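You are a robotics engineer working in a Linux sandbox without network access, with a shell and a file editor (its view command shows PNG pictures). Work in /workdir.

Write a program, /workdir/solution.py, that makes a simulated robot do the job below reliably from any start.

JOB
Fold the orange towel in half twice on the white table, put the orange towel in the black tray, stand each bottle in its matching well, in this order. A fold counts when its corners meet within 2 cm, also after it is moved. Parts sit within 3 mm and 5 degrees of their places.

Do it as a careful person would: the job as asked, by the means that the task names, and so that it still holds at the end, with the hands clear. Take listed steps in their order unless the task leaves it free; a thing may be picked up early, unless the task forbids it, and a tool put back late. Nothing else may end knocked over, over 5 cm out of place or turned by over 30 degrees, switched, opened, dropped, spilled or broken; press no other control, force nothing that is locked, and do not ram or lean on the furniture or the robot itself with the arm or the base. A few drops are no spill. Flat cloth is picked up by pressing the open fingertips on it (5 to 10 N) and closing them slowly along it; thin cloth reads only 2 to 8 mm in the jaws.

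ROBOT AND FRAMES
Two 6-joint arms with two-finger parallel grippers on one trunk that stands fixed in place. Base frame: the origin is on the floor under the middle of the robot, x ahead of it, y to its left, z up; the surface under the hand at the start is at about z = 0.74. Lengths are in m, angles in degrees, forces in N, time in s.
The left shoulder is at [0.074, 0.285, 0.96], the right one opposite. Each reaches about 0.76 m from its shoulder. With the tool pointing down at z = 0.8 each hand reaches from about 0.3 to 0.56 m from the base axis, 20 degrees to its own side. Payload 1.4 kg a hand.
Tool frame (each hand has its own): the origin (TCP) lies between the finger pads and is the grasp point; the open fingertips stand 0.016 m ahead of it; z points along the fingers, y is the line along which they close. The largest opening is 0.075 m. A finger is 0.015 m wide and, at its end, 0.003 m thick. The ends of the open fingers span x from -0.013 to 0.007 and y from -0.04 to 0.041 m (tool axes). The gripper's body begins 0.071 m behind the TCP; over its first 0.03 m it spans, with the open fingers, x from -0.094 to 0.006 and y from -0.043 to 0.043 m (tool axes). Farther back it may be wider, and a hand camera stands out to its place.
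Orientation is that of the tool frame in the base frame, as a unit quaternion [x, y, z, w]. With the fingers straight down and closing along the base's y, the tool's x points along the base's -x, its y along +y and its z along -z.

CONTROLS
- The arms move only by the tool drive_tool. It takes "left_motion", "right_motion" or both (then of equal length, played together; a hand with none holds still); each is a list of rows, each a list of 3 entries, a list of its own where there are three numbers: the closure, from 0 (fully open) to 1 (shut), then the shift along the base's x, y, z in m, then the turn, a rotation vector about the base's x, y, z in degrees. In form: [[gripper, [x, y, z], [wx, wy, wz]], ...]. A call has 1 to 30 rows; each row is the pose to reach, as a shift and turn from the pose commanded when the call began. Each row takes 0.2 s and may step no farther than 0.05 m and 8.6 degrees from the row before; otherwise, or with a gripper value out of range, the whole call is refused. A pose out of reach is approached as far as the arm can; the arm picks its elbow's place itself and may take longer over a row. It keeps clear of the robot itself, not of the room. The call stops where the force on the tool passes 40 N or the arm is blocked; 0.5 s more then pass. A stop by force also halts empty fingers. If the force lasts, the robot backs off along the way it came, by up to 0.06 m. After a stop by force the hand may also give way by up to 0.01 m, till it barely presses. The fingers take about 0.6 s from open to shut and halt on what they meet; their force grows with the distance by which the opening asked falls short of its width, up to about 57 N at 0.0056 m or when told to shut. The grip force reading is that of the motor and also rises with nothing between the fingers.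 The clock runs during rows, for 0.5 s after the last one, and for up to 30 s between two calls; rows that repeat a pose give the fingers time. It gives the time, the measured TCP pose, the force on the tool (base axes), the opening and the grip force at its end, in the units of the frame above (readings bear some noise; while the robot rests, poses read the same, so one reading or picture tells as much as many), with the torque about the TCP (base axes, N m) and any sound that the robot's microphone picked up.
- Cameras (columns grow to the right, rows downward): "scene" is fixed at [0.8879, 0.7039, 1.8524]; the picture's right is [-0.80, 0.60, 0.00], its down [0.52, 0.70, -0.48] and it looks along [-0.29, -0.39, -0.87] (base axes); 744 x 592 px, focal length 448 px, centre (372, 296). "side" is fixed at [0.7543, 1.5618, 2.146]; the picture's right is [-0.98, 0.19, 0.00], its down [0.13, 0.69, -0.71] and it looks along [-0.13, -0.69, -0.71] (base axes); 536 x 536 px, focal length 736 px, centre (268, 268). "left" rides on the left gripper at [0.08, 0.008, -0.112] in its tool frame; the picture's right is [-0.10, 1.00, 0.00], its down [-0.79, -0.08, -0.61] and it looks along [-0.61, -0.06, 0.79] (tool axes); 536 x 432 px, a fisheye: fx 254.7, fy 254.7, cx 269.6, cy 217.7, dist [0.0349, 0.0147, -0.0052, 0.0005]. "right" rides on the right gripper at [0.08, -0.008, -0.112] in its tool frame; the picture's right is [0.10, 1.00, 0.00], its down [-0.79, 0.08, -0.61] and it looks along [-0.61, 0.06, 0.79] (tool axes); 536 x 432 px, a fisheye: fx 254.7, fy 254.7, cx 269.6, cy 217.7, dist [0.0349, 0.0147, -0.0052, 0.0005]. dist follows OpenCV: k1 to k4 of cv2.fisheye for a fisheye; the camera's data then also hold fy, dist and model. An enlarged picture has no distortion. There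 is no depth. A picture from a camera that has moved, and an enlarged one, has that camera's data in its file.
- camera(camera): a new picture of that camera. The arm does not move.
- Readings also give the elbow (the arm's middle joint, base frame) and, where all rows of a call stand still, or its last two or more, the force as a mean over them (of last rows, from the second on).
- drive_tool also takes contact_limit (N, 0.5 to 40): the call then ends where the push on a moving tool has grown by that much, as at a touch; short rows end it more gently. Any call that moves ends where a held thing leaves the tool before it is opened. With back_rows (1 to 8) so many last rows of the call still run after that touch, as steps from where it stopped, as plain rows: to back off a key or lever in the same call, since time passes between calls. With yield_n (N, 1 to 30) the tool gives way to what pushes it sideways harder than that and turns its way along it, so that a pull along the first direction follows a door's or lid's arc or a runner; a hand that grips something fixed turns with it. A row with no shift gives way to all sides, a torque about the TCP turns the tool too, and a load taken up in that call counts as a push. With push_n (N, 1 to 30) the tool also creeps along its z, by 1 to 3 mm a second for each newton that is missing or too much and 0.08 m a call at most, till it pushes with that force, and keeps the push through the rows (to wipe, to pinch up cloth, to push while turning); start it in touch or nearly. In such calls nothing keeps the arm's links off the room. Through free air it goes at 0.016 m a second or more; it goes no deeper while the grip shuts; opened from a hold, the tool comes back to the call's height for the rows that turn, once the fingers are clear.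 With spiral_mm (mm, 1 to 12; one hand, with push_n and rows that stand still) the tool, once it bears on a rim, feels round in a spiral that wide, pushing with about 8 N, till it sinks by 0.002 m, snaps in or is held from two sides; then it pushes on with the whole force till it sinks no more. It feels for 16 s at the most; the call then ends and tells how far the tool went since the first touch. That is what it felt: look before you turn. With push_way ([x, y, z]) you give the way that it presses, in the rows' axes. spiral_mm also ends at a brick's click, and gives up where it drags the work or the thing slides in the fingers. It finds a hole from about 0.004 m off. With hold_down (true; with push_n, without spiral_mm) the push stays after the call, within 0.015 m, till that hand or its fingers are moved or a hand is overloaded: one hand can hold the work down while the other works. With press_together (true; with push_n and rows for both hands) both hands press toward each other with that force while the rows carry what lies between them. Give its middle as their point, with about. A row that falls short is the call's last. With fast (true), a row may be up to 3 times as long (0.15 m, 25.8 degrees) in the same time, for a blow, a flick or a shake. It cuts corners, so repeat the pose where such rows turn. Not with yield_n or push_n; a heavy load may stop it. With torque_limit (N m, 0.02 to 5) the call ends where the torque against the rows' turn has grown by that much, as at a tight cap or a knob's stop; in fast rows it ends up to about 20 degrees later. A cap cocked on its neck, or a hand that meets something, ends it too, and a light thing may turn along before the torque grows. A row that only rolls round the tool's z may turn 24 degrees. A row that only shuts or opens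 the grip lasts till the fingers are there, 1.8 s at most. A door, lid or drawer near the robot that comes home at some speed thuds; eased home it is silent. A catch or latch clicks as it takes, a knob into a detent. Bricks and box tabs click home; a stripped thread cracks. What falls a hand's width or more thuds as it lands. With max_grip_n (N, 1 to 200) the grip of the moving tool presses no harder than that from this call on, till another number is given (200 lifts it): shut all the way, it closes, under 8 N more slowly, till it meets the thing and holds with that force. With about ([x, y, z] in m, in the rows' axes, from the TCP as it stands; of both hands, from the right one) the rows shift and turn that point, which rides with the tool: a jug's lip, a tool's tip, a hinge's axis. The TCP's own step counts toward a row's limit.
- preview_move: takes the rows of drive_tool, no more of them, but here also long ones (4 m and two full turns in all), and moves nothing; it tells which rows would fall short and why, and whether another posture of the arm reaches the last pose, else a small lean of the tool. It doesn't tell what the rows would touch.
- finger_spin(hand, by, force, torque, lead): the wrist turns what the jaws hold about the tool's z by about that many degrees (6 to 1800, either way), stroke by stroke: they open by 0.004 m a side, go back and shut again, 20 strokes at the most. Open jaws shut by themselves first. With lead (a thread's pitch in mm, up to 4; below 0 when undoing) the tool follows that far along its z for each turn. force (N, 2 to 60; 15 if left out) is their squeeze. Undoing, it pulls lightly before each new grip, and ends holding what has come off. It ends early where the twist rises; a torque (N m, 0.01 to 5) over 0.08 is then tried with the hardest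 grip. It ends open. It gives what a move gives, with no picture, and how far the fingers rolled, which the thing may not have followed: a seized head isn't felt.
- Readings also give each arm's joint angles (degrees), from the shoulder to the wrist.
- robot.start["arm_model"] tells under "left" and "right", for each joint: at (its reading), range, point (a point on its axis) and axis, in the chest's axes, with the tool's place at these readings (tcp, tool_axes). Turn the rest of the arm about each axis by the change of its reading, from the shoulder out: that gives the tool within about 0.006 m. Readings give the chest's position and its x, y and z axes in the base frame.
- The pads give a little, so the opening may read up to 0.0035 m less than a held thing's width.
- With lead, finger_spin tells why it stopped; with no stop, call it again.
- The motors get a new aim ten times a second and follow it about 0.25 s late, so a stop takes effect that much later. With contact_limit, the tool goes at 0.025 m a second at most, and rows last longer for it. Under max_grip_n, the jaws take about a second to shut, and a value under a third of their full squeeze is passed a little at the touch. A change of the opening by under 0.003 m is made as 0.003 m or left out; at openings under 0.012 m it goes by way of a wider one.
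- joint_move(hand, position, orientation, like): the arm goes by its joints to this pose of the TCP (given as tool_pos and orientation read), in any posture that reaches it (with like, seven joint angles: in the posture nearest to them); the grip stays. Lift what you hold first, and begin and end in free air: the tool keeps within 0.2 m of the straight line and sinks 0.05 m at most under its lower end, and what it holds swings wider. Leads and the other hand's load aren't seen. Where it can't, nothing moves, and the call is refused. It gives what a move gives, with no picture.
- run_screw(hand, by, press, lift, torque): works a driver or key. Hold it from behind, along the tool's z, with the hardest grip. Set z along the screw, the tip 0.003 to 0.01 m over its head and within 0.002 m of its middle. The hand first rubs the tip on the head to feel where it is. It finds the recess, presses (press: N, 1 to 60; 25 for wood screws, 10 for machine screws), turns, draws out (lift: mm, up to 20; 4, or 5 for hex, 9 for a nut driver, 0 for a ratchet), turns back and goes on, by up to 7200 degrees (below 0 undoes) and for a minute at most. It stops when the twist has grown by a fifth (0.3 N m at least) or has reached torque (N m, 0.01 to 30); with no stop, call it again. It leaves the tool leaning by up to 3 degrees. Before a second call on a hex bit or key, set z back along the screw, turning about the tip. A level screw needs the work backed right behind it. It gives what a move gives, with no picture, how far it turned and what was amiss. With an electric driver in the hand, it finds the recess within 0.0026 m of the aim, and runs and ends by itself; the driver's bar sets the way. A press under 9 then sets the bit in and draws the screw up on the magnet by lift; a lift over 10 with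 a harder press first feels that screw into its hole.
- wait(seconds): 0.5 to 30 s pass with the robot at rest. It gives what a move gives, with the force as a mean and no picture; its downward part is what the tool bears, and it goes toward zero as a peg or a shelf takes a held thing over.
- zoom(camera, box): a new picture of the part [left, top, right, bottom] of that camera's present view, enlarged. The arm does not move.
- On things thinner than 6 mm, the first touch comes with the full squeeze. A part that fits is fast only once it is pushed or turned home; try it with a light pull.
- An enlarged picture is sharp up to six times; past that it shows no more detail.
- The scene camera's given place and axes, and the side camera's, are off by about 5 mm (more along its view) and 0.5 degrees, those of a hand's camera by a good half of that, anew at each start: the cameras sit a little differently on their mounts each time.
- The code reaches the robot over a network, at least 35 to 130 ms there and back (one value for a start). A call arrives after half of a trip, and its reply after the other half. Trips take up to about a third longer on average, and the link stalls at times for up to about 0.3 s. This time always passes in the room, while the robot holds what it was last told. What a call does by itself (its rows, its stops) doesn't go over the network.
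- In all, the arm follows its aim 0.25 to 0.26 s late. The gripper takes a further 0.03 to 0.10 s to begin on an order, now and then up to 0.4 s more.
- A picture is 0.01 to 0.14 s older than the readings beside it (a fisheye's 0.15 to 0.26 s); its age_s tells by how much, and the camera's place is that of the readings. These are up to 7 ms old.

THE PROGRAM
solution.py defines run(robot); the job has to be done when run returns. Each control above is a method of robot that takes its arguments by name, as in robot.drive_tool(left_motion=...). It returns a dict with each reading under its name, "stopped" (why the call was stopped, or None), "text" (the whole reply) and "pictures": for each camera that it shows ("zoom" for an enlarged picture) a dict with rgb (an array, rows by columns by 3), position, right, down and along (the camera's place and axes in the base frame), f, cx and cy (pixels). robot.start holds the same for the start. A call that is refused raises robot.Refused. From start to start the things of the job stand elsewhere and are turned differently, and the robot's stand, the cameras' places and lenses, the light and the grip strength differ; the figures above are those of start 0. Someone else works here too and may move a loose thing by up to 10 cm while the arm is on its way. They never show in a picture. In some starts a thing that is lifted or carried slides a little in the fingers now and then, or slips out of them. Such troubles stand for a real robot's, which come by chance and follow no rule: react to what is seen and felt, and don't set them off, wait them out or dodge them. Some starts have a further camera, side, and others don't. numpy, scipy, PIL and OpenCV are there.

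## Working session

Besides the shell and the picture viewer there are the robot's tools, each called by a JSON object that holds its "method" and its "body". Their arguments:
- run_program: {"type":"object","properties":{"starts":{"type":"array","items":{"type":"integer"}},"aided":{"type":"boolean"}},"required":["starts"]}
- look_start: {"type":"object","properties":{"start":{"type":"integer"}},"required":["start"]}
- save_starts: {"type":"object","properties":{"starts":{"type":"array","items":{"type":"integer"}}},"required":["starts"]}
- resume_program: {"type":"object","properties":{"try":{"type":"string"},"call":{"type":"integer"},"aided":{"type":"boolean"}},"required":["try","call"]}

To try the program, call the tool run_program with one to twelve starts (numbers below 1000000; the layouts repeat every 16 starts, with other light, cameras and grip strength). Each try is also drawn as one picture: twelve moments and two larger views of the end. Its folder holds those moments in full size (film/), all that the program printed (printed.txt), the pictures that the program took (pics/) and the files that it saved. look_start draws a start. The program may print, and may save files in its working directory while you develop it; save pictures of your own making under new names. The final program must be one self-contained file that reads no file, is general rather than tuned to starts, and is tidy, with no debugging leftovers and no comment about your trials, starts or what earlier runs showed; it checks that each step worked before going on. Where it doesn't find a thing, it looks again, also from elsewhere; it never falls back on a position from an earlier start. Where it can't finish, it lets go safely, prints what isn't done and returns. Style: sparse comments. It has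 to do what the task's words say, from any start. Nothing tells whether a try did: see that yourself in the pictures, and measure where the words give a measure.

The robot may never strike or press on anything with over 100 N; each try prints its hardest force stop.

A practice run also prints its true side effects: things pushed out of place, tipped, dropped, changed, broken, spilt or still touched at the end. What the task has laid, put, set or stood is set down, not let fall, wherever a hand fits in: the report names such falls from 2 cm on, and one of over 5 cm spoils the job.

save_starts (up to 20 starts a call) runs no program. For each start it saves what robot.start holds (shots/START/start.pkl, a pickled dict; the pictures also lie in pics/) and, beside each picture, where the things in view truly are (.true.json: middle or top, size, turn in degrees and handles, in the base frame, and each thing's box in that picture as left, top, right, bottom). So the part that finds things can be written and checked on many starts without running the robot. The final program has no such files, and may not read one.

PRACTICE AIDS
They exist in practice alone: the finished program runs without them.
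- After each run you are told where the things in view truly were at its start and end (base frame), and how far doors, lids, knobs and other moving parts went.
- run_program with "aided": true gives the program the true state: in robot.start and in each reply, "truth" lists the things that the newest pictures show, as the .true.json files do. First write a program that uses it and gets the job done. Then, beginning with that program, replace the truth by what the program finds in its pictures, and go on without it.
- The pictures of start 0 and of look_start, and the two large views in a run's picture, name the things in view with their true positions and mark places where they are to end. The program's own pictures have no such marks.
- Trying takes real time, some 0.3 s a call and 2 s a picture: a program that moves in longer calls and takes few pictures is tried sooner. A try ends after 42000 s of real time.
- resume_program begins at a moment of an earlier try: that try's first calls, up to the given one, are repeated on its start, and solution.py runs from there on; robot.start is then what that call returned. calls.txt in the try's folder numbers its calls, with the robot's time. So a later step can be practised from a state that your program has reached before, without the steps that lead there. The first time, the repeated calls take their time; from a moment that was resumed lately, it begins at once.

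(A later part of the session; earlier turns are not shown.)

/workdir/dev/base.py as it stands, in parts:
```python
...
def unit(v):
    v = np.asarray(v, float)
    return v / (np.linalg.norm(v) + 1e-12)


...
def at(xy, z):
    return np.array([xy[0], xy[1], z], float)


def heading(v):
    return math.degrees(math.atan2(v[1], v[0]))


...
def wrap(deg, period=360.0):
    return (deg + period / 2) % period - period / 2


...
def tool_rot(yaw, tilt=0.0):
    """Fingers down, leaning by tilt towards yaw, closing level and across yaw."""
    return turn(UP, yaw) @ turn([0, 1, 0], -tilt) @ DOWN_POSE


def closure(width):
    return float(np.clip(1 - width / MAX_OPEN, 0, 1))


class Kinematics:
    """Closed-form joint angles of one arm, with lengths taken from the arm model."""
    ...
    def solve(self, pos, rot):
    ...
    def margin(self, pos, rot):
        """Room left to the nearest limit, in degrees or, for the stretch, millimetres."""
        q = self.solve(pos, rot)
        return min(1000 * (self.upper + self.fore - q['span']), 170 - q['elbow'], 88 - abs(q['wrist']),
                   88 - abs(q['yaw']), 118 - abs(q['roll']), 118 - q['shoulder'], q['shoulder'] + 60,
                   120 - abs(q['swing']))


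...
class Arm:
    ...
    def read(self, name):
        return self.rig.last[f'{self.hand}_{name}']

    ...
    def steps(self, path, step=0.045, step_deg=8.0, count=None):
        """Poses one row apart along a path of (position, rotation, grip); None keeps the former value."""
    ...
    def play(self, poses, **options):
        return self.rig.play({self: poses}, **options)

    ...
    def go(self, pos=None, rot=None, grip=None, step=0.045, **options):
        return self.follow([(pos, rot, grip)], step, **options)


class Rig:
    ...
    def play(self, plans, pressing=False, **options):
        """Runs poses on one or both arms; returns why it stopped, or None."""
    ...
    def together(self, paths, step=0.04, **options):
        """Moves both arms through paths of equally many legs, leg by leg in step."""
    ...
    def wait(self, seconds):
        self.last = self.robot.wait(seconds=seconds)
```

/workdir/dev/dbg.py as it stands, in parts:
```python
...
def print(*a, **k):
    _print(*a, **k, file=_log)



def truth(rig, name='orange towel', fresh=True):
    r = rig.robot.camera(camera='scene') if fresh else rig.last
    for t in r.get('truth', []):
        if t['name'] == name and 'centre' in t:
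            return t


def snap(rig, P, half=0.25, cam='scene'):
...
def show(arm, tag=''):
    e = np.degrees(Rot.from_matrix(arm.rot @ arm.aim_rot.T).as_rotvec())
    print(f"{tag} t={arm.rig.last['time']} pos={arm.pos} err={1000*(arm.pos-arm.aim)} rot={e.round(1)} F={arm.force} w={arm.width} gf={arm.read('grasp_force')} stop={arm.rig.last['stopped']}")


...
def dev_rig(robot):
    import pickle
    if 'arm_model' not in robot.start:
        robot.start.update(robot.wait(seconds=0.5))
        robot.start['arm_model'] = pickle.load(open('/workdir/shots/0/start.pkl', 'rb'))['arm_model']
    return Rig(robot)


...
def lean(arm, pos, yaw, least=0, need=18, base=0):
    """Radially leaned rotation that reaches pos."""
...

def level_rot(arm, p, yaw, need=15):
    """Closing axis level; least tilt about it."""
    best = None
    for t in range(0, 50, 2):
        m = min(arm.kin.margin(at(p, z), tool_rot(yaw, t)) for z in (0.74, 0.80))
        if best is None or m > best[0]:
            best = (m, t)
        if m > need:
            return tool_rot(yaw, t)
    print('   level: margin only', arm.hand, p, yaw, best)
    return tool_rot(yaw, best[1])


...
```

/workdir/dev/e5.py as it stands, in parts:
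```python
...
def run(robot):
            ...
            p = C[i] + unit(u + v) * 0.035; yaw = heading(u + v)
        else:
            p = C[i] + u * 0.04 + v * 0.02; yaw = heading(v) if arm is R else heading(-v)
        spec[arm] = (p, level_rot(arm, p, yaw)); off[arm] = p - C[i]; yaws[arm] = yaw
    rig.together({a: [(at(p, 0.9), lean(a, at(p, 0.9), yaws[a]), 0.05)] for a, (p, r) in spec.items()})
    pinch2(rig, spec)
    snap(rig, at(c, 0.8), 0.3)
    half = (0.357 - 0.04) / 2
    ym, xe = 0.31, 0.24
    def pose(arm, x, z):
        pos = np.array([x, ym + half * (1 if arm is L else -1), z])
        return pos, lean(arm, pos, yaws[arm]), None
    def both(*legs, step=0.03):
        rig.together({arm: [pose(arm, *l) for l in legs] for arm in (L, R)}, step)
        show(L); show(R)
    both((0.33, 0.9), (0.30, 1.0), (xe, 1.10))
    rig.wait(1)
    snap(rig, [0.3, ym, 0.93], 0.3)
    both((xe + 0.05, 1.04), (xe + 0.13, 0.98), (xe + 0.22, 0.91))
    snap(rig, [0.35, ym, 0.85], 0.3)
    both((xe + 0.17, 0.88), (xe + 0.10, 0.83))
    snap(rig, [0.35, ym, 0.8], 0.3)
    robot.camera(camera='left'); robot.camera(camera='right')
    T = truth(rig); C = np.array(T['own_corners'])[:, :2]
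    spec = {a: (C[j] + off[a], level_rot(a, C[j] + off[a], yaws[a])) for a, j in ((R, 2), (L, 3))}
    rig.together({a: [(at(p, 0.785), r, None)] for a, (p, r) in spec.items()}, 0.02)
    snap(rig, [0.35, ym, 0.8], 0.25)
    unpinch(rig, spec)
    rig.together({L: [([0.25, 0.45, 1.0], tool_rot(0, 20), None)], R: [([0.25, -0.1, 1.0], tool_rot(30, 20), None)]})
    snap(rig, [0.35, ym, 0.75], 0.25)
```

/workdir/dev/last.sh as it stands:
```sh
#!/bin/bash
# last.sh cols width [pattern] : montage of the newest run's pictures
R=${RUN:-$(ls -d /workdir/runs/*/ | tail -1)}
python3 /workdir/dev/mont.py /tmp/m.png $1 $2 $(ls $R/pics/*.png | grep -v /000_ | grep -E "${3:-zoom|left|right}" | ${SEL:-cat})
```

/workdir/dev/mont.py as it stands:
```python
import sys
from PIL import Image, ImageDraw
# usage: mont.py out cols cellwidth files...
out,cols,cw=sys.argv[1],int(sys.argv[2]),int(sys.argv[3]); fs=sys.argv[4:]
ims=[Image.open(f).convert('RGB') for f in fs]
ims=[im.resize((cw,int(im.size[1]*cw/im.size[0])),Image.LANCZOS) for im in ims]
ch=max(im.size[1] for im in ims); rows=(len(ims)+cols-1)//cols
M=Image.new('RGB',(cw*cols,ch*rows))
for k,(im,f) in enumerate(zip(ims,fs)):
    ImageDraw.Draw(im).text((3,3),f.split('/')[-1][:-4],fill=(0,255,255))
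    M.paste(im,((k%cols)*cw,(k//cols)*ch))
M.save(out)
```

```bash
cd /workdir; R=$(ls -d runs/*/ | tail -1); cat $R/log.txt; dev/last.sh 3 520
```

```text
press t=124.4 pos=[0.3552 0.1849 0.7667] err=[ 3.0941  8.6656 26.7   ] rot=[ 1.9 -1.2 -0. ] F=[-0.4  0.2  7.8] w=0.069 gf=0.2 stop=None
press t=124.4 pos=[0.3414 0.4921 0.7599] err=[-0.2135 -1.0013 19.9   ] rot=[ 0.  -0.8 -0.3] F=[-3.5 -0.6 11.7] w=0.0685 gf=0.0 stop=None
   ! right 127.6  [ 7.5941 17.4656 32.5   ] 4.8 stopped in row 4 (left hand): the held thing left the tool; the commanded pose is now the measured one
   ! left 127.6  [ 9.3865 -2.0013 22.9   ] 3.0 stopped in row 4 (left hand): the held thing left the tool; the commanded pose is now the measured one
pinch t=127.6 pos=[0.3597 0.1937 0.7725] err=[0. 0. 0.] rot=[0. 0. 0.] F=[0.6 0.1 0.1] w=0.015 gf=0.1 stop=stopped in row 4 (left hand): the held thing left the tool; the commanded pose is now the measured one
pinch t=127.6 pos=[0.351  0.4911 0.7629] err=[0. 0. 0.] rot=[0. 0. 0.] F=[2.7 2.4 0.5] w=0.0152 gf=0.2 stop=stopped in row 4 (left hand): the held thing left the tool; the commanded pose is now the measured one
lifted t=129.1 pos=[0.3516 0.1769 0.7797] err=[-0.5059  0.6656 -5.3   ] rot=[0.2 0.2 0.1] F=[1.5 4.4 0.1] w=0.0043 gf=52.0 stop=None
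lifted t=129.1 pos=[0.3389 0.4904 0.7788] err=[-2.7135 -2.7013 -6.2   ] rot=[-0.7  0.6  0. ] F=[-0.3 -0.6 -1. ] w=0.006 gf=8.1 stop=None
  towel [[0.337, 0.506, 0.759], [0.339, 0.151, 0.746], [0.622, 0.161, 0.746], [0.625, 0.518, 0.743]] 0.84 0.785
 t=132.7 pos=[0.2367 0.4669 1.0946] err=[-3.3 -1.6 -5.4] rot=[-0.8  1.3  0.1] F=[1.  2.2 2.3] w=0.0057 gf=7.3 stop=None
 t=132.7 pos=[0.2357 0.1507 1.0891] err=[ -4.3  -0.8 -10.9] rot=[-1.   1.4  0.5] F=[-2.4 -6.9 -5.7] w=0.0043 gf=50.7 stop=None
  towel [[0.239, 0.487, 1.072], [0.237, 0.138, 1.043], [0.237, 0.136, 0.787], [0.234, 0.494, 0.787]] 0.11 1.099
 t=137.3 pos=[0.4563 0.4677 0.9087] err=[-3.7 -0.8 -1.3] rot=[-0.3  0.2 -0.1] F=[-6.6 -4.1 -2.3] w=0.0057 gf=7.5 stop=None
 t=137.3 pos=[0.4538 0.1495 0.9053] err=[-6.2 -2.  -4.7] rot=[-0.2  1.7 -0.1] F=[-6.  -5.8 -0.9] w=0.0043 gf=51.0 stop=None
  towel [[0.454, 0.481, 0.883], [0.451, 0.13, 0.865], [0.268, 0.125, 0.743], [0.262, 0.481, 0.744]] 0.6 0.915
 t=139.0 pos=[0.3387 0.4662 0.8265] err=[-1.3 -2.3 -3.5] rot=[-0.5  0.5 -0.3] F=[0.1 0.4 1. ] w=0.0057 gf=7.3 stop=None
 t=139.0 pos=[0.3411 0.1534 0.8299] err=[ 1.1  1.9 -0.1] rot=[ 0.9 -0.6 -0.1] F=[3.4 6.1 0.4] w=0.0043 gf=50.7 stop=None
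  towel [[0.335, 0.476, 0.801], [0.337, 0.122, 0.794], [0.268, 0.125, 0.743], [0.263, 0.481, 0.744]] 0.47 0.833
  towel [[0.301, 0.471, 0.759], [0.307, 0.119, 0.753], [0.261, 0.128, 0.743], [0.263, 0.481, 0.744]] 0.47 0.791
down t=142.5 pos=[0.3131 0.1532 0.7695] err=[ 5.9941  3.9656 19.5   ] rot=[ 1.1 -1.7 -0.2] F=[-5.  -8.   7.2] w=0.0043 gf=50.9 stop=None
down t=142.5 pos=[0.3041 0.4583 0.7623] err=[ 0.4865 -4.8013 12.3   ] rot=[-1.6 -0.  -0.1] F=[-0.7 -2.1 13.5] w=0.006 gf=8.0 stop=None
   ! right 144.3  [ 9.7941  5.1656 25.    ] 3.1 right hand out of reach, approached as far as the arm can: row 1 (row 1: the arm can't take that pose from this posture; short by 0.0 m and 4.0 degrees)
   ! left 144.3  [-0.6135 -5.2013 11.7   ] 2.0 right hand out of reach, approached as far as the arm can: row 1 (row 1: the arm can't take that pose from this posture; short by 0.0 m and 4.0 degrees)
opened t=144.3 pos=[0.3169 0.1544 0.775 ] err=[ 9.7941  5.1656 25.    ] rot=[ 1.4 -2.7 -0.4] F=[-0.6 -2.2  0.6] w=0.0143 gf=0.0 stop=None
opened t=144.3 pos=[0.303  0.4579 0.7617] err=[-0.6135 -5.2013 11.7   ] rot=[-1.9  0.1 -0.2] F=[-1.7 -0.3 11.8] w=0.0135 gf=0.1 stop=None
  towel [[0.301, 0.469, 0.751], [0.304, 0.119, 0.75], [0.271, 0.124, 0.743], [0.282, 0.479, 0.745]] 0.46 0.784
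```

View /tmp/m.png

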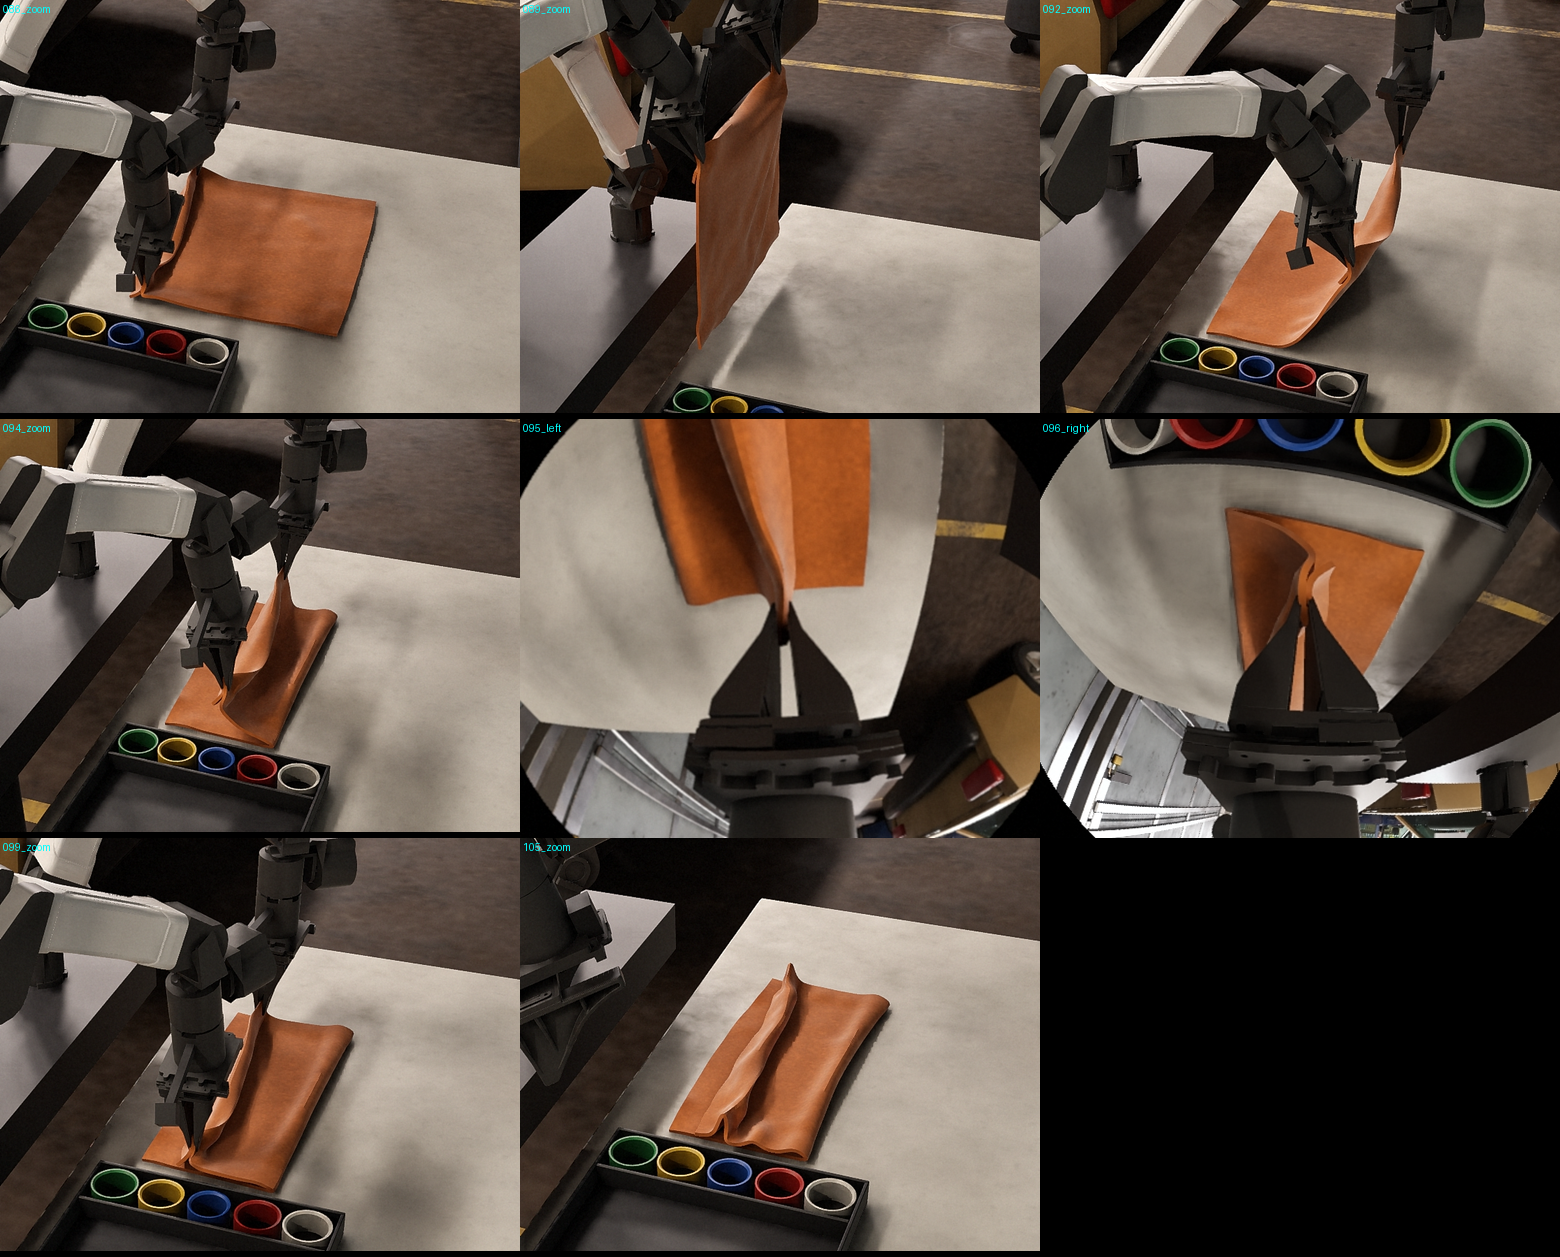

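```bash
cd /workdir; tail -14 runs/010_start7/calls.txt | cut -c1-400; cat > /tmp/t.py <<'E'
exec(open('/workdir/dev/base.py').read())
import pickle
s=pickle.load(open('/workdir/shots/0/start.pkl','rb'))
K=Kinematics(s['arm_model']['right'],np.array(s['chest position']))
print(s['arm_model']['right']['range'])
for t in range(0,30,2):
    print(t,round(K.margin([.307,.149,.75],tool_rot(90,t)),1),{k:round(v,3) for k,v in K.solve([.307,.149,.75],tool_rot(90,t)).items()})
E
python3 /tmp/t.py
```

```text
70 137.3 s drive_tool
71 137.4 s zoom
72 139.0 s drive_tool
73 139.2 s zoom
74 139.3 s camera
75 139.5 s camera
76 139.6 s camera
77 140.9 s drive_tool
78 141.0 s zoom
79 142.5 s drive_tool
80 144.3 s drive_tool
81 146.0 s drive_tool
82 149.0 s drive_tool
83 149.1 s zoom
[[-148.0, 173.0], [-88.0, 118.0], [0.0, 0.0], [2.0, 175.0], [-88.0, 88.0], [2.0, 178.0], [-118.0, 118.0]]
0 -16.1 {'span': 0.532, 'swing': 63.371, 'shoulder': 86.75, 'elbow': 13.763, 'wrist': 79.487, 'yaw': 0.0, 'roll': -26.629}
2 -8.7 {'span': 0.525, 'swing': 63.097, 'shoulder': 86.551, 'elbow': 13.763, 'wrist': 77.902, 'yaw': 0.905, 'roll': -26.889}
4 -1.3 {'span': 0.517, 'swing': 62.815, 'shoulder': 86.377, 'elbow': 13.763, 'wrist': 76.3, 'yaw': 1.826, 'roll': -27.128}
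6 6.2 {'span': 0.51, 'swing': 62.526, 'shoulder': 77.553, 'elbow': 31.521, 'wrist': 65.598, 'yaw': 2.764, 'roll': -27.345}
8 13.7 {'span': 0.503, 'swing': 62.23, 'shoulder': 73.199, 'elbow': 40.19, 'wrist': 59.522, 'yaw': 3.718, 'roll': -27.54}
10 21.1 {'span': 0.495, 'swing': 61.927, 'shoulder': 69.939, 'elbow': 46.683, 'wrist': 54.535, 'yaw': 4.687, 'roll': -27.711}
12 28.6 {'span': 0.488, 'swing': 61.616, 'shoulder': 67.227, 'elbow': 52.116, 'wrist': 50.065, 'yaw': 5.672, 'roll': -27.858}
14 36.1 {'span': 0.48, 'swing': 61.299, 'shoulder': 64.87, 'elbow': 56.889, 'wrist': 45.905, 'yaw': 6.672, 'roll': -27.98}
16 43.6 {'span': 0.473, 'swing': 60.974, 'shoulder': 62.774, 'elbow': 61.196, 'wrist': 41.954, 'yaw': 7.686, 'roll': -28.075}
18 49.8 {'span': 0.465, 'swing': 60.644, 'shoulder': 60.885, 'elbow': 65.152, 'wrist': 38.152, 'yaw': 8.713, 'roll': -28.144}
20 53.5 {'span': 0.458, 'swing': 60.307, 'shoulder': 59.169, 'elbow': 68.828, 'wrist': 34.458, 'yaw': 9.754, 'roll': -28.184}
22 57.2 {'span': 0.45, 'swing': 59.964, 'shoulder': 57.604, 'elbow': 72.273, 'wrist': 30.845, 'yaw': 10.807, 'roll': -28.195}
24 60.4 {'span': 0.443, 'swing': 59.615, 'shoulder': 56.175, 'elbow': 75.522, 'wrist': 27.292, 'yaw': 11.872, 'roll': -28.176}
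26 60.7 {'span': 0.436, 'swing': 59.261, 'shoulder': 54.872, 'elbow': 78.6, 'wrist': 23.784, 'yaw': 12.948, 'roll': -28.124}
28 61.1 {'span': 0.429, 'swing': 58.902, 'shoulder': 53.686, 'elbow': 81.527, 'wrist': 20.307, 'yaw': 14.033, 'roll': -28.039}
```

```bash
cd /workdir; python3 - <<'E'
s=open('dev/dbg.py').read()
i=s.index('def level_rot')
s=s[:i]+'''def level_rot(arm, p, yaw, need=28):
    """Closing axis level; least tilt about it."""
    best = None
    for t in sorted(range(-40, 46, 2), key=abs):
        m = min(arm.kin.margin(at(p, z), tool_rot(yaw, t)) for z in (0.74, 0.80))
        if best is None or m > best[0]:
            best = (m, t)
        if m > need:
            return tool_rot(yaw, t)
    print('   level: margin only', arm.hand, p, yaw, best)
    return tool_rot(yaw, best[1])


def pinch2(rig, spec, width=0.07, depth=0.74, n=2, grip_n=40):
    """spec: arm -> (p, R)"""
    rig.together({a: [(at(p, 0.80), R, closure(width))] for a, (p, R) in spec.items()}, 0.03)
    rig.play({a: [(at(p, z), R, a.grip) for z in np.linspace(0.785, depth, 6)] for a, (p, R) in spec.items()}, pressing=True)
    for a in spec: show(a, 'press')
    for k in range(3):
        stop = rig.play({a: [(a.aim, a.aim_rot, 1.0)] * n for a in spec}, pressing=True, max_grip_n=grip_n)
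        for a in spec: show(a, 'pinch')
        if max(a.width for a in spec) < 0.014 and not stop:
            break
    rig.together({a: [(at(p, 0.785), R, None)] for a, (p, R) in spec.items()}, 0.02)
    for a in spec: show(a, 'lifted')


def unpinch(rig, spec, shift, width=0.07, depth=0.752, n=7):
    rig.play({a: a.steps([(at(p, depth), R, None)], 0.01) for a, (p, R) in spec.items()}, pressing=True)
    for a in spec: show(a, 'down')
    for k in range(3):
        t0 = min(a.width for a in spec) / width
        rig.play({a: [(at(p + shift * t, depth), R, closure(width * t)) for t in np.linspace(t0, 1, n + 1)[1:]] for a, (p, R) in spec.items()}, pressing=True, max_grip_n=200)
        for a in spec: show(a, 'opened')
        if min(a.width for a in spec) > width - 0.01:
            break
    rig.together({a: [(at(p + shift, 0.80), R, None), (at(p + shift, 0.88), lean(a, at(p + shift, 0.88), heading(-R[:, 0])), None)] for a, (p, R) in spec.items()}, 0.03)
'''
open('dev/dbg.py','w').write(s)
s=open('dev/e5.py').read()
s=s.replace("spec = {a: (C[j] + off[a], level_rot(a, C[j] + off[a], yaws[a])) for a, j in ((R, 2), (L, 3))}",
"sh = np.array([-0.033, 0]); spec = {a: (C[j] + off[a] - sh, level_rot(a, C[j] + off[a], yaws[a])) for a, j in ((R, 2), (L, 3))}")
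s=s.replace("unpinch(rig, spec)","unpinch(rig, spec, sh)").replace("(xe + 0.10, 0.83)","(xe + 0.13, 0.83)").replace("ym, xe = 0.31, 0.24","ym, xe = 0.33, 0.24")
s=s.replace("    snap(rig, [0.3, ym, 0.93], 0.3)\n","").replace("    snap(rig, [0.35, ym, 0.85], 0.3)\n","").replace("    snap(rig, [0.35, ym, 0.8], 0.3)\n","").replace("    robot.camera(camera='left'); robot.camera(camera='right')\n","")
open('dev/e5.py','w').write(s)
E
cat dev/base.py dev/dbg.py dev/e5.py > solution.py
```

```text
(no output)
```

{"method": "resume_program", "body": {"try": "008_start7", "call": 58, "aided": true}}

```text
start 7: the program ran to its end; ended at 148 s after 20 calls; force stops 0; side effects: none; picture: runs/011_start7/film.png
truly, at the start (base frame, m): orange towel middle [0.398, 0.407, 0.759], its own corners [[0.324, 0.462, 0.743], [0.294, 0.348, 0.743], [0.573, 0.357, 0.745], [0.408, 0.523, 0.743]], 31% lying open; white table top [0.55, 0.115, 0.74], turned -90.0 degrees; black tray top [0.37, -0.108, 0.744], turned -90.0 degrees; glaze bottle middle [0.327, -0.305, 0.795], turned 20.0 degrees; polish bottle middle [0.395, -0.37, 0.795], turned 10.0 degrees; sealant bottle middle [0.257, -0.414, 0.79], turned 83.0 degrees; compound bottle middle [0.481, -0.403, 0.79], turned 16.0 degrees; wax bottle middle [0.638, -0.307, 0.785], turned 86.0 degrees; black tray middle [0.37, -0.075, 0.755], turned -90.0 degrees
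truly, at the end (base frame, m): orange towel middle [0.36, 0.327, 0.748], its own corners [[0.325, 0.5, 0.757], [0.326, 0.16, 0.75], [0.299, 0.137, 0.743], [0.233, 0.485, 0.743]], 50% lying open; white table top [0.55, 0.115, 0.74], turned -90.0 degrees; black tray top [0.37, -0.108, 0.744], turned -90.0 degrees; glaze bottle middle [0.327, -0.305, 0.795], turned 20.0 degrees; polish bottle middle [0.395, -0.37, 0.795], turned 10.0 degrees; sealant bottle middle [0.257, -0.414, 0.79], turned 83.0 degrees; compound bottle middle [0.481, -0.403, 0.79], turned 16.0 degrees; wax bottle middle [0.638, -0.307, 0.785], turned 86.0 degrees; black tray middle [0.37, -0.075, 0.755], turned -90.0 degrees
```

```bash
cd /workdir; R=$(ls -d runs/*/ | tail -1); cat $R/log.txt; dev/last.sh 3 520
```

```text
press t=124.4 pos=[0.3557 0.1858 0.7669] err=[ 3.5941  9.5656 26.9   ] rot=[ 2.1 -1.3 -0.1] F=[-3.3 -4.2  7.3] w=0.069 gf=0.2 stop=None
press t=124.4 pos=[0.3413 0.4921 0.7598] err=[-0.3135 -1.0013 19.8   ] rot=[-0.1 -0.6 -0.5] F=[-5.5 -2.  12.1] w=0.0685 gf=0.0 stop=None
pinch t=127.2 pos=[0.3598 0.1936 0.7674] err=[ 7.6941 17.3656 27.4   ] rot=[ 4.  -1.9  0.2] F=[-1.2 -2.5  4.6] w=0.0043 gf=50.7 stop=None
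pinch t=127.2 pos=[0.3486 0.4932 0.7597] err=[ 6.9865  0.0987 19.7   ] rot=[-0.2 -2.  -0.1] F=[-1.2 -0.5 10.4] w=0.0043 gf=50.4 stop=None
lifted t=128.5 pos=[0.3505 0.1782 0.7792] err=[-1.6059  1.9656 -5.8   ] rot=[0.4 0.6 0.1] F=[ 1.6  4.  -0.9] w=0.0043 gf=51.8 stop=None
lifted t=128.5 pos=[0.3405 0.4876 0.7839] err=[-1.1135 -5.5013 -1.1   ] rot=[-1.4 -0.6  0. ] F=[ 1.3  1.  -2.7] w=0.0043 gf=51.1 stop=None
  towel [[0.34, 0.505, 0.767], [0.339, 0.155, 0.743], [0.622, 0.158, 0.746], [0.626, 0.516, 0.743]] 0.85 0.787
 t=131.8 pos=[0.2367 0.4841 1.0968] err=[-3.3 -4.4 -3.2] rot=[-1.1  1.2 -0. ] F=[ 1.7 -0.2 -2.2] w=0.004 gf=50.6 stop=None
 t=131.8 pos=[0.2386 0.1743 1.0942] err=[-1.4  2.8 -5.8] rot=[-0.2  0.7  0.7] F=[-1.4 -3.7 -3.6] w=0.0043 gf=50.7 stop=None
 t=136.3 pos=[0.4607 0.4854 0.9131] err=[ 0.7 -3.1  3.1] rot=[-0.3 -1.3 -0.2] F=[-4.9 -3.  -1.4] w=0.004 gf=51.2 stop=None
 t=136.3 pos=[0.4524 0.1728 0.909 ] err=[-7.6  1.3 -1. ] rot=[0.4 1.3 0.4] F=[-3.8 -4.6 -1.3] w=0.0043 gf=51.0 stop=None
 t=138.1 pos=[0.3713 0.4837 0.8301] err=[ 1.3 -4.8  0.1] rot=[-0.7 -0.9 -0.5] F=[1.9 1.4 0. ] w=0.004 gf=51.3 stop=None
 t=138.1 pos=[0.373  0.1759 0.8343] err=[3.  4.4 4.3] rot=[ 1.3 -0.8  0.2] F=[-5.7 -8.9 -0.1] w=0.0043 gf=51.1 stop=None
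  towel [[0.382, 0.503, 0.772], [0.349, 0.153, 0.754], [0.281, 0.15, 0.743], [0.31, 0.505, 0.743]] 0.49 0.794
down t=141.2 pos=[0.3607 0.185  0.7726] err=[ 7.5941 10.7656 20.6   ] rot=[ 2.3 -2.2 -0.2] F=[0.6 1.4 6.4] w=0.0043 gf=50.9 stop=None
down t=141.2 pos=[0.3863 0.4873 0.7678] err=[ 2.6865  0.1987 15.8   ] rot=[-0.  -1.9 -0.5] F=[-0.2  1.2  7.6] w=0.004 gf=51.3 stop=None
opened t=143.2 pos=[0.3382 0.1881 0.7716] err=[18.0941 13.8656 19.6   ] rot=[ 3.8 -3.6 -0.2] F=[3.  3.2 3.4] w=0.0703 gf=0.5 stop=None
opened t=143.2 pos=[0.3692 0.4884 0.7689] err=[18.5865  1.2987 16.9   ] rot=[ 0.2 -4.1  0.1] F=[5.1 0.9 7.3] w=0.0695 gf=0.0 stop=None
  towel [[0.325, 0.5, 0.757], [0.326, 0.16, 0.75], [0.299, 0.137, 0.743], [0.233, 0.485, 0.743]] 0.5 0.788
```

View /tmp/m.png

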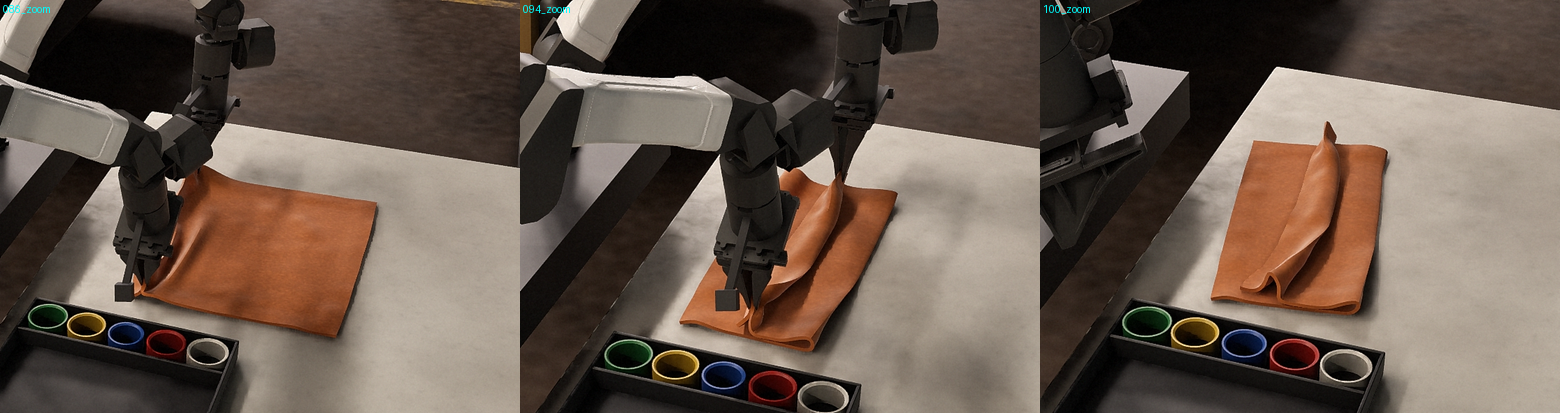

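```bash
cd /workdir; cat > dev/e5.py <<'E'

def run(robot):
    rig = dev_rig(robot); L, R = rig.left, rig.right
    T = truth(rig); C = np.array(T['own_corners'])[:, :2]; c = np.array(T['centre'])[:2]
    spec, off, yaws = {}, {}, {}
    for arm, i, j, k in ((R, 1, 2, 0), (L, 0, 3, 1)):
        u, v = unit(C[j] - C[i]), unit(C[k] - C[i])
        p = C[i] + unit(u + v) * (0.025 if arm is R else 0.03); yaw = heading(u + v)
        spec[arm] = (p, level_rot(arm, p, yaw)); off[arm] = p - C[i]; yaws[arm] = yaw
    rig.together({a: [(at(p, 0.9), lean(a, at(p, 0.9), yaws[a]), 0.05)] for a, (p, r) in spec.items()})
    pinch2(rig, spec, 0.074)
    snap(rig, at(c, 0.8), 0.3)
    half = 0.15
    ym, xe = 0.31, 0.22
    def pose(arm, x, z):
        pos = np.array([x, ym + half * (1 if arm is L else -1), z])
        return pos, lean(arm, pos, yaws[arm]), None
    def both(*legs, step=0.03):
        rig.together({arm: [pose(arm, *l) for l in legs] for arm in (L, R)}, step)
        show(L); show(R)
    both((0.33, 0.9), (0.30, 1.0), (xe, 1.13))
    rig.wait(1)
    snap(rig, [0.3, ym, 0.93], 0.3)
    both((xe + 0.07, 1.07), (xe + 0.15, 1.01), (xe + 0.25, 0.92))
    snap(rig, [0.35, ym, 0.85], 0.3)
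    both((xe + 0.20, 0.88), (xe + 0.12, 0.83))
    snap(rig, [0.35, ym, 0.8], 0.25)
    T = truth(rig); C = np.array(T['own_corners'])[:, :2]
    spec = {a: (C[j] + off[a], level_rot(a, C[j] + off[a], yaws[a])) for a, j in ((R, 2), (L, 3))}
    rig.together({a: [(at(p, 0.79), r, None), (at(p, 0.775), r, None)] for a, (p, r) in spec.items()}, 0.02)
    snap(rig, [0.35, ym, 0.8], 0.25)
    rig.together({a: [(None, None, 0), (None, None, 0)] for a in spec})
    rig.together({a: [(at(p, 0.88), lean(a, at(p, 0.88), yaws[a]), None)] for a, (p, r) in spec.items()}, 0.02)
    rig.together({L: [([0.25, 0.45, 1.0], tool_rot(0, 20), None)], R: [([0.25, -0.1, 1.0], tool_rot(30, 20), None)]})
    snap(rig, [0.35, ym, 0.75], 0.25)
E
cat dev/base.py dev/dbg.py dev/e5.py > solution.py
```

```text
(no output)
```

{"method": "resume_program", "body": {"try": "008_start7", "call": 58, "aided": true}}

```text
start 7: the program ran to its end; ended at 147 s after 22 calls; force stops 0; side effects: none; picture: runs/012_start7/film.png
truly, at the start (base frame, m): orange towel middle [0.398, 0.407, 0.759], its own corners [[0.324, 0.462, 0.743], [0.294, 0.348, 0.743], [0.573, 0.357, 0.745], [0.408, 0.523, 0.743]], 31% lying open; white table top [0.55, 0.115, 0.74], turned -90.0 degrees; black tray top [0.37, -0.108, 0.744], turned -90.0 degrees; glaze bottle middle [0.327, -0.305, 0.795], turned 20.0 degrees; polish bottle middle [0.395, -0.37, 0.795], turned 10.0 degrees; sealant bottle middle [0.257, -0.414, 0.79], turned 83.0 degrees; compound bottle middle [0.481, -0.403, 0.79], turned 16.0 degrees; wax bottle middle [0.638, -0.307, 0.785], turned 86.0 degrees; black tray middle [0.37, -0.075, 0.755], turned -90.0 degrees
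truly, at the end (base frame, m): orange towel middle [0.394, 0.339, 0.749], its own corners [[0.357, 0.535, 0.777], [0.294, 0.197, 0.752], [0.286, 0.173, 0.743], [0.346, 0.526, 0.745]], 48% lying open; white table top [0.55, 0.115, 0.74], turned -90.0 degrees; black tray top [0.37, -0.108, 0.744], turned -90.0 degrees; glaze bottle middle [0.327, -0.305, 0.795], turned 20.0 degrees; polish bottle middle [0.395, -0.37, 0.795], turned 10.0 degrees; sealant bottle middle [0.257, -0.414, 0.79], turned 83.0 degrees; compound bottle middle [0.481, -0.403, 0.79], turned 16.0 degrees; wax bottle middle [0.638, -0.307, 0.785], turned 86.0 degrees; black tray middle [0.37, -0.075, 0.755], turned -90.0 degrees
```

```bash
cd /workdir; R=$(ls -d runs/*/ | tail -1); cat $R/log.txt; dev/last.sh 3 520
```

```text
press t=122.8 pos=[0.3338 0.1813 0.7647] err=[ 4.3997 10.4312 24.7   ] rot=[ 2.4 -1.  -0. ] F=[-3.  -5.5  7.4] w=0.072 gf=0.1 stop=None
press t=122.8 pos=[0.3238 0.4903 0.758 ] err=[ 0.6976 -0.4149 18.    ] rot=[ 0.1 -0.4 -0.2] F=[-3.2 -2.5 11.9] w=0.0715 gf=0.1 stop=None
pinch t=125.6 pos=[0.3358 0.1858 0.7644] err=[ 6.3997 14.9312 24.4   ] rot=[ 3.2 -1.8 -0. ] F=[-1.4 -1.9  4.6] w=0.003 gf=49.2 stop=None
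pinch t=125.6 pos=[0.3259 0.4935 0.7578] err=[ 2.7976  2.7851 17.8   ] rot=[ 1.3 -0.5 -0. ] F=[ 0.6 -2.6 11.2] w=0.0045 gf=46.5 stop=None
lifted t=126.9 pos=[0.331  0.175  0.7817] err=[ 1.5997  4.1312 -3.3   ] rot=[ 0.8 -0.4 -0.1] F=[-4.3 -6.3 -0.2] w=0.003 gf=49.5 stop=None
lifted t=126.9 pos=[0.3181 0.4855 0.7836] err=[-5.0024 -5.2149 -1.4   ] rot=[-0.6  1.  -0.2] F=[-0.4 -1.7 -0.9] w=0.0045 gf=46.0 stop=None
  towel [[0.307, 0.511, 0.788], [0.339, 0.17, 0.759], [0.664, 0.184, 0.745], [0.626, 0.54, 0.743]] 0.88 0.79
 t=130.7 pos=[0.216  0.4563 1.1253] err=[-4.  -3.7 -4.7] rot=[-1.3  1.6 -0.3] F=[-0.4 -1.3 -4.5] w=0.0043 gf=45.1 stop=None
 t=130.7 pos=[0.2233 0.1595 1.1241] err=[ 3.3 -0.5 -5.9] rot=[-0.8 -0.1 -0.5] F=[2.6 7.8 5.3] w=0.003 gf=48.3 stop=None
  towel [[0.195, 0.48, 1.134], [0.229, 0.166, 1.1], [0.221, 0.169, 0.78], [0.26, 0.503, 0.82]] 0.14 1.134
 t=135.9 pos=[0.4719 0.4609 0.9241] err=[1.9 0.9 4.1] rot=[ 1.  -1.1 -0.2] F=[-2.  -0.4  1.1] w=0.0043 gf=45.3 stop=None
 t=135.9 pos=[0.4656 0.1607 0.9197] err=[-4.4  0.7 -0.3] rot=[0.2 1.  0.1] F=[-2.5 -2.9 -0.2] w=0.003 gf=48.4 stop=None
  towel [[0.459, 0.49, 0.93], [0.474, 0.163, 0.897], [0.287, 0.173, 0.743], [0.346, 0.526, 0.745]] 0.55 0.931
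 t=138.3 pos=[0.3405 0.4608 0.8323] err=[0.5 0.8 2.3] rot=[0.6 0.  0.1] F=[ 4.9  1.3 -0.7] w=0.0043 gf=44.4 stop=None
 t=138.3 pos=[0.341  0.1616 0.8314] err=[1.  1.6 1.4] rot=[ 0.8  0.1 -0.1] F=[-4.1 -5.5 -1. ] w=0.003 gf=48.5 stop=None
  towel [[0.329, 0.488, 0.838], [0.346, 0.158, 0.808], [0.286, 0.173, 0.743], [0.346, 0.526, 0.745]] 0.49 0.84
  towel [[0.357, 0.53, 0.786], [0.311, 0.192, 0.757], [0.286, 0.173, 0.743], [0.346, 0.526, 0.745]] 0.48 0.788
  towel [[0.357, 0.535, 0.777], [0.294, 0.197, 0.752], [0.286, 0.173, 0.743], [0.346, 0.526, 0.745]] 0.48 0.782
```

View /tmp/m.png

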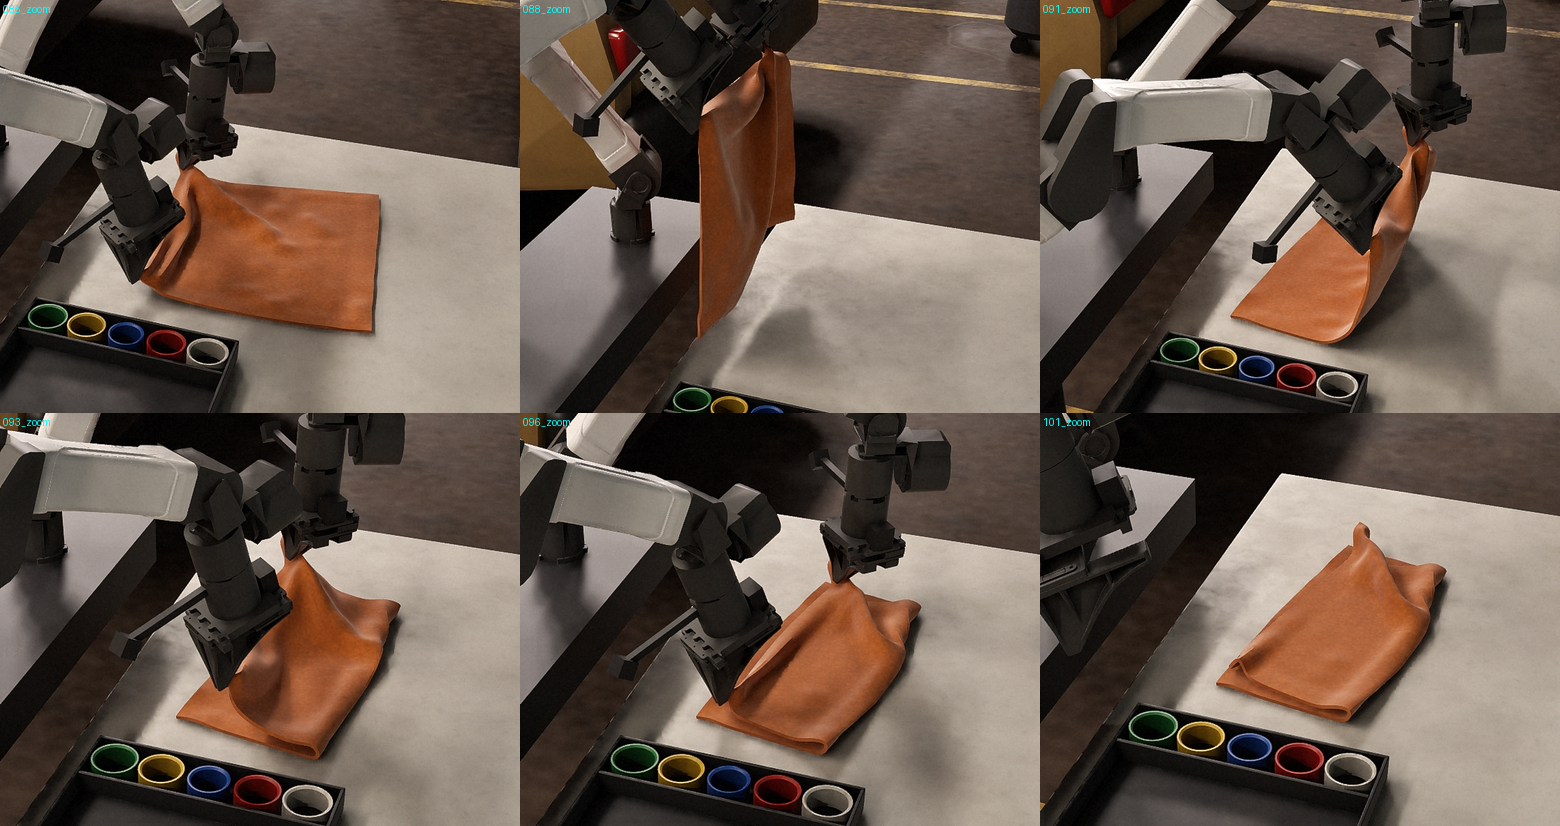

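```bash
cd /workdir; cat > dev/e6.py <<'E'

def corner_in_tool(arm, T, i):
    return (1000 * (np.array(T['own_corners'][i]) - arm.pos) @ arm.rot).round(0)

def run(robot):
    rig = dev_rig(robot); L = rig.left
    for i, (mode, s) in enumerate(TESTS):
        T = truth(rig); C = np.array(T['own_corners'])[:, :2]
        u, v = unit(C[(i + 1) % 4] - C[i]), unit(C[i - 1] - C[i]); d = unit(u + v)
        if mode == 'across':
            p, yaw = C[i] + d * s, heading(d)
        elif mode == 'along':
            p, yaw = C[i] + d * s, heading(d) + 90
        else:
            if abs(u[0]) > abs(v[0]): u, v = v, u
            p, yaw = C[i] + u * s + v * 0.012, heading(v)
        yaw = heading(p - L.kin.base) + wrap(yaw - heading(p - L.kin.base), 180)
        R = level_rot(L, p, yaw, 20)
        L.go(at(p, 0.86), lean(L, at(p, 0.86), yaw), 0)
        L.go(at(p, 0.785), R, step=0.03)
        L.play([(at(p, z), R, 0) for z in np.linspace(0.775, 0.745, 5)], pressing=True)
        show(L, f'{i} {mode} {s}'); print('   corner', corner_in_tool(L, T, i))
        robot.camera(camera='left')
        L.play([(L.aim, L.aim_rot, 1.0)] * 2, pressing=True, max_grip_n=40)
        L.go(at(p - d * 0.005, 0.80), lean(L, at(p, 0.8), yaw), step=0.02)
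        T = [t for t in robot.camera(camera='left')['truth'] if t['name'] == 'orange towel'][0]
        print('   held', L.width, L.read('grasp_force'), corner_in_tool(L, T, i))
        L.go(at(p - d * 0.01, 0.768), R, step=0.02)
        L.go(grip=0.3)
        L.go(at(p, 0.80))
        T = [t for t in robot.camera(camera='left')['truth'] if t['name'] == 'orange towel'][0]
        print('   released', (1000 * (np.array(T['own_corners'][i]) - at(C[i] - d * 0.01, 0.743))).round(0))
        L.go(at(p, 0.86), lean(L, at(p, 0.86), yaw))
E
cat > dev/t6.sh <<'E'
#!/bin/bash
R=$(ls -d /workdir/runs/*/ | tail -1); cat $R/log.txt
python3 - $R <<'P'
import sys,glob
from PIL import Image
fs=sorted(f for f in glob.glob(sys.argv[1]+'/pics/*_left.png'))[-12:]
M=Image.new('RGB',(6*260,2*200))
for k,f in enumerate(fs):
    M.paste(Image.open(f).crop((138,70,398,270)),((k%6)*260,(k//6)*200))
M.save('/tmp/m.png')
P
E
chmod +x dev/t6.sh
(cat dev/base.py dev/dbg.py dev/e6.py; echo "TESTS=[('across',.018)]*4") > solution.py
```

```text
(no output)
```

{"method": "resume_program", "body": {"try": "008_start7", "call": 58, "aided": true}}

```text
start 7: the program ran to its end; ended at 173 s after 52 calls; force stops 0; side effects: none; picture: runs/013_start7/film.png
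truly, at the start (base frame, m): orange towel middle [0.398, 0.407, 0.759], its own corners [[0.324, 0.462, 0.743], [0.294, 0.348, 0.743], [0.573, 0.357, 0.745], [0.408, 0.523, 0.743]], 31% lying open; white table top [0.55, 0.115, 0.74], turned -90.0 degrees; black tray top [0.37, -0.108, 0.744], turned -90.0 degrees; glaze bottle middle [0.327, -0.305, 0.795], turned 20.0 degrees; polish bottle middle [0.395, -0.37, 0.795], turned 10.0 degrees; sealant bottle middle [0.257, -0.414, 0.79], turned 83.0 degrees; compound bottle middle [0.481, -0.403, 0.79], turned 16.0 degrees; wax bottle middle [0.638, -0.307, 0.785], turned 86.0 degrees; black tray middle [0.37, -0.075, 0.755], turned -90.0 degrees
truly, at the end (base frame, m): orange towel middle [0.468, 0.345, 0.743], its own corners [[0.285, 0.516, 0.744], [0.296, 0.162, 0.743], [0.649, 0.176, 0.748], [0.639, 0.528, 0.743]], 99% lying open; white table top [0.55, 0.115, 0.74], turned -90.0 degrees; black tray top [0.37, -0.108, 0.744], turned -90.0 degrees; glaze bottle middle [0.327, -0.305, 0.795], turned 20.0 degrees; polish bottle middle [0.395, -0.37, 0.795], turned 10.0 degrees; sealant bottle middle [0.257, -0.414, 0.79], turned 83.0 degrees; compound bottle middle [0.481, -0.403, 0.79], turned 16.0 degrees; wax bottle middle [0.638, -0.307, 0.785], turned 86.0 degrees; timing belt middle [0.43, -0.735, 0.751], turned 0.0 degrees
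```

```bash
cd /workdir; dev/t6.sh
```

```text
0 across 0.018 t=118.7 pos=[0.3139 0.4985 0.7562] err=[-0.3614 -0.3289 11.2   ] rot=[-0.2 -0.2  0.2] F=[-2.4 -2.7  5.1] w=0.0745 gf=0.0 stop=None
   corner [18.  1. 13.]
   held 0.0045 37.6 [14. -4. -3.]
   released [12. 11. 14.]
1 across 0.018 t=133.7 pos=[0.3159 0.1909 0.7568] err=[-0.8288 -2.827  11.8   ] rot=[-0.7 -0.5 -0.2] F=[-2.2  3.2 11. ] w=0.0747 gf=0.2 stop=None
   corner [15.  2. 14.]
   held 0.0032 50.9 [ 8.  3. -0.]
   released [ -1. -10.   0.]
2 across 0.018 t=148.8 pos=[0.6264 0.186  0.7612] err=[-0.3939 -2.231  16.2   ] rot=[ 0.1 -0.2 -0.1] F=[-1.6  0.7  3.7] w=0.075 gf=0.1 stop=None
   corner [-7.  2. 22.]
   held 0.0027 43.3 [ 5. -0. 19.]
   released [-0.  7.  5.]
3 across 0.018 t=164.0 pos=[0.6196 0.5105 0.762 ] err=[-0.2099 -1.2561 17.    ] rot=[ 0.1 -0.6 -0.3] F=[3.9 2.1 3.6] w=0.0745 gf=0.0 stop=None
   corner [-5.  1. 26.]
   held 0.0022 46.0 [ 4. -3. 25.]
   released [ 0. -4.  0.]
```

View /tmp/m.png

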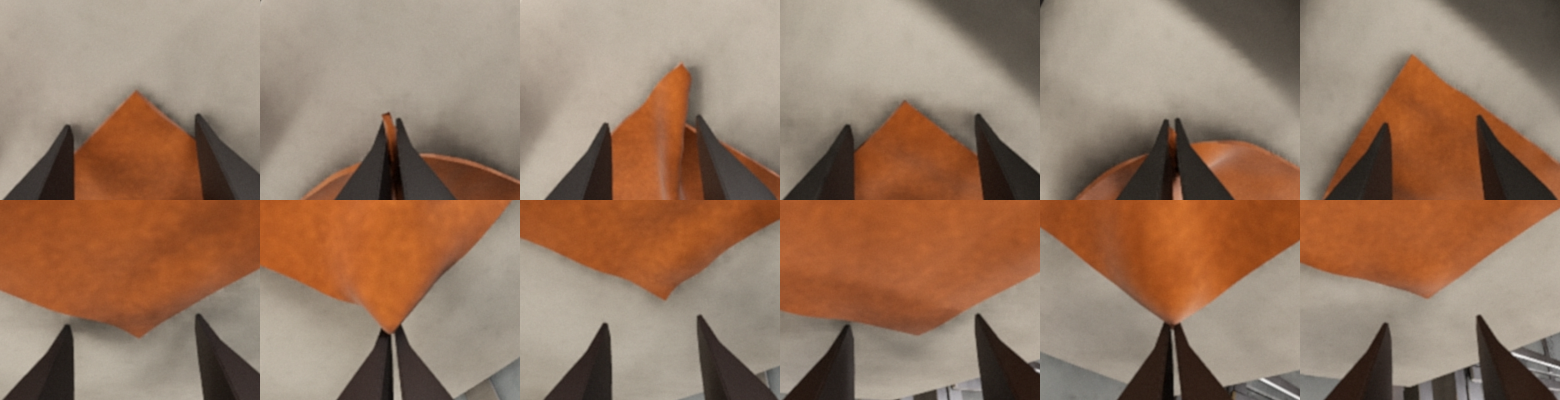

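```bash
cd /workdir; python3 dev/mont.py /tmp/m.png 6 268 $(for s in 0 1 2 3 4 5 6 7 8 9 10 11 12 13 14 15 18 34 50 66 82 100 101 103; do echo shots/$s/pics/000_left.png; done)
```

```text
(no output)
```

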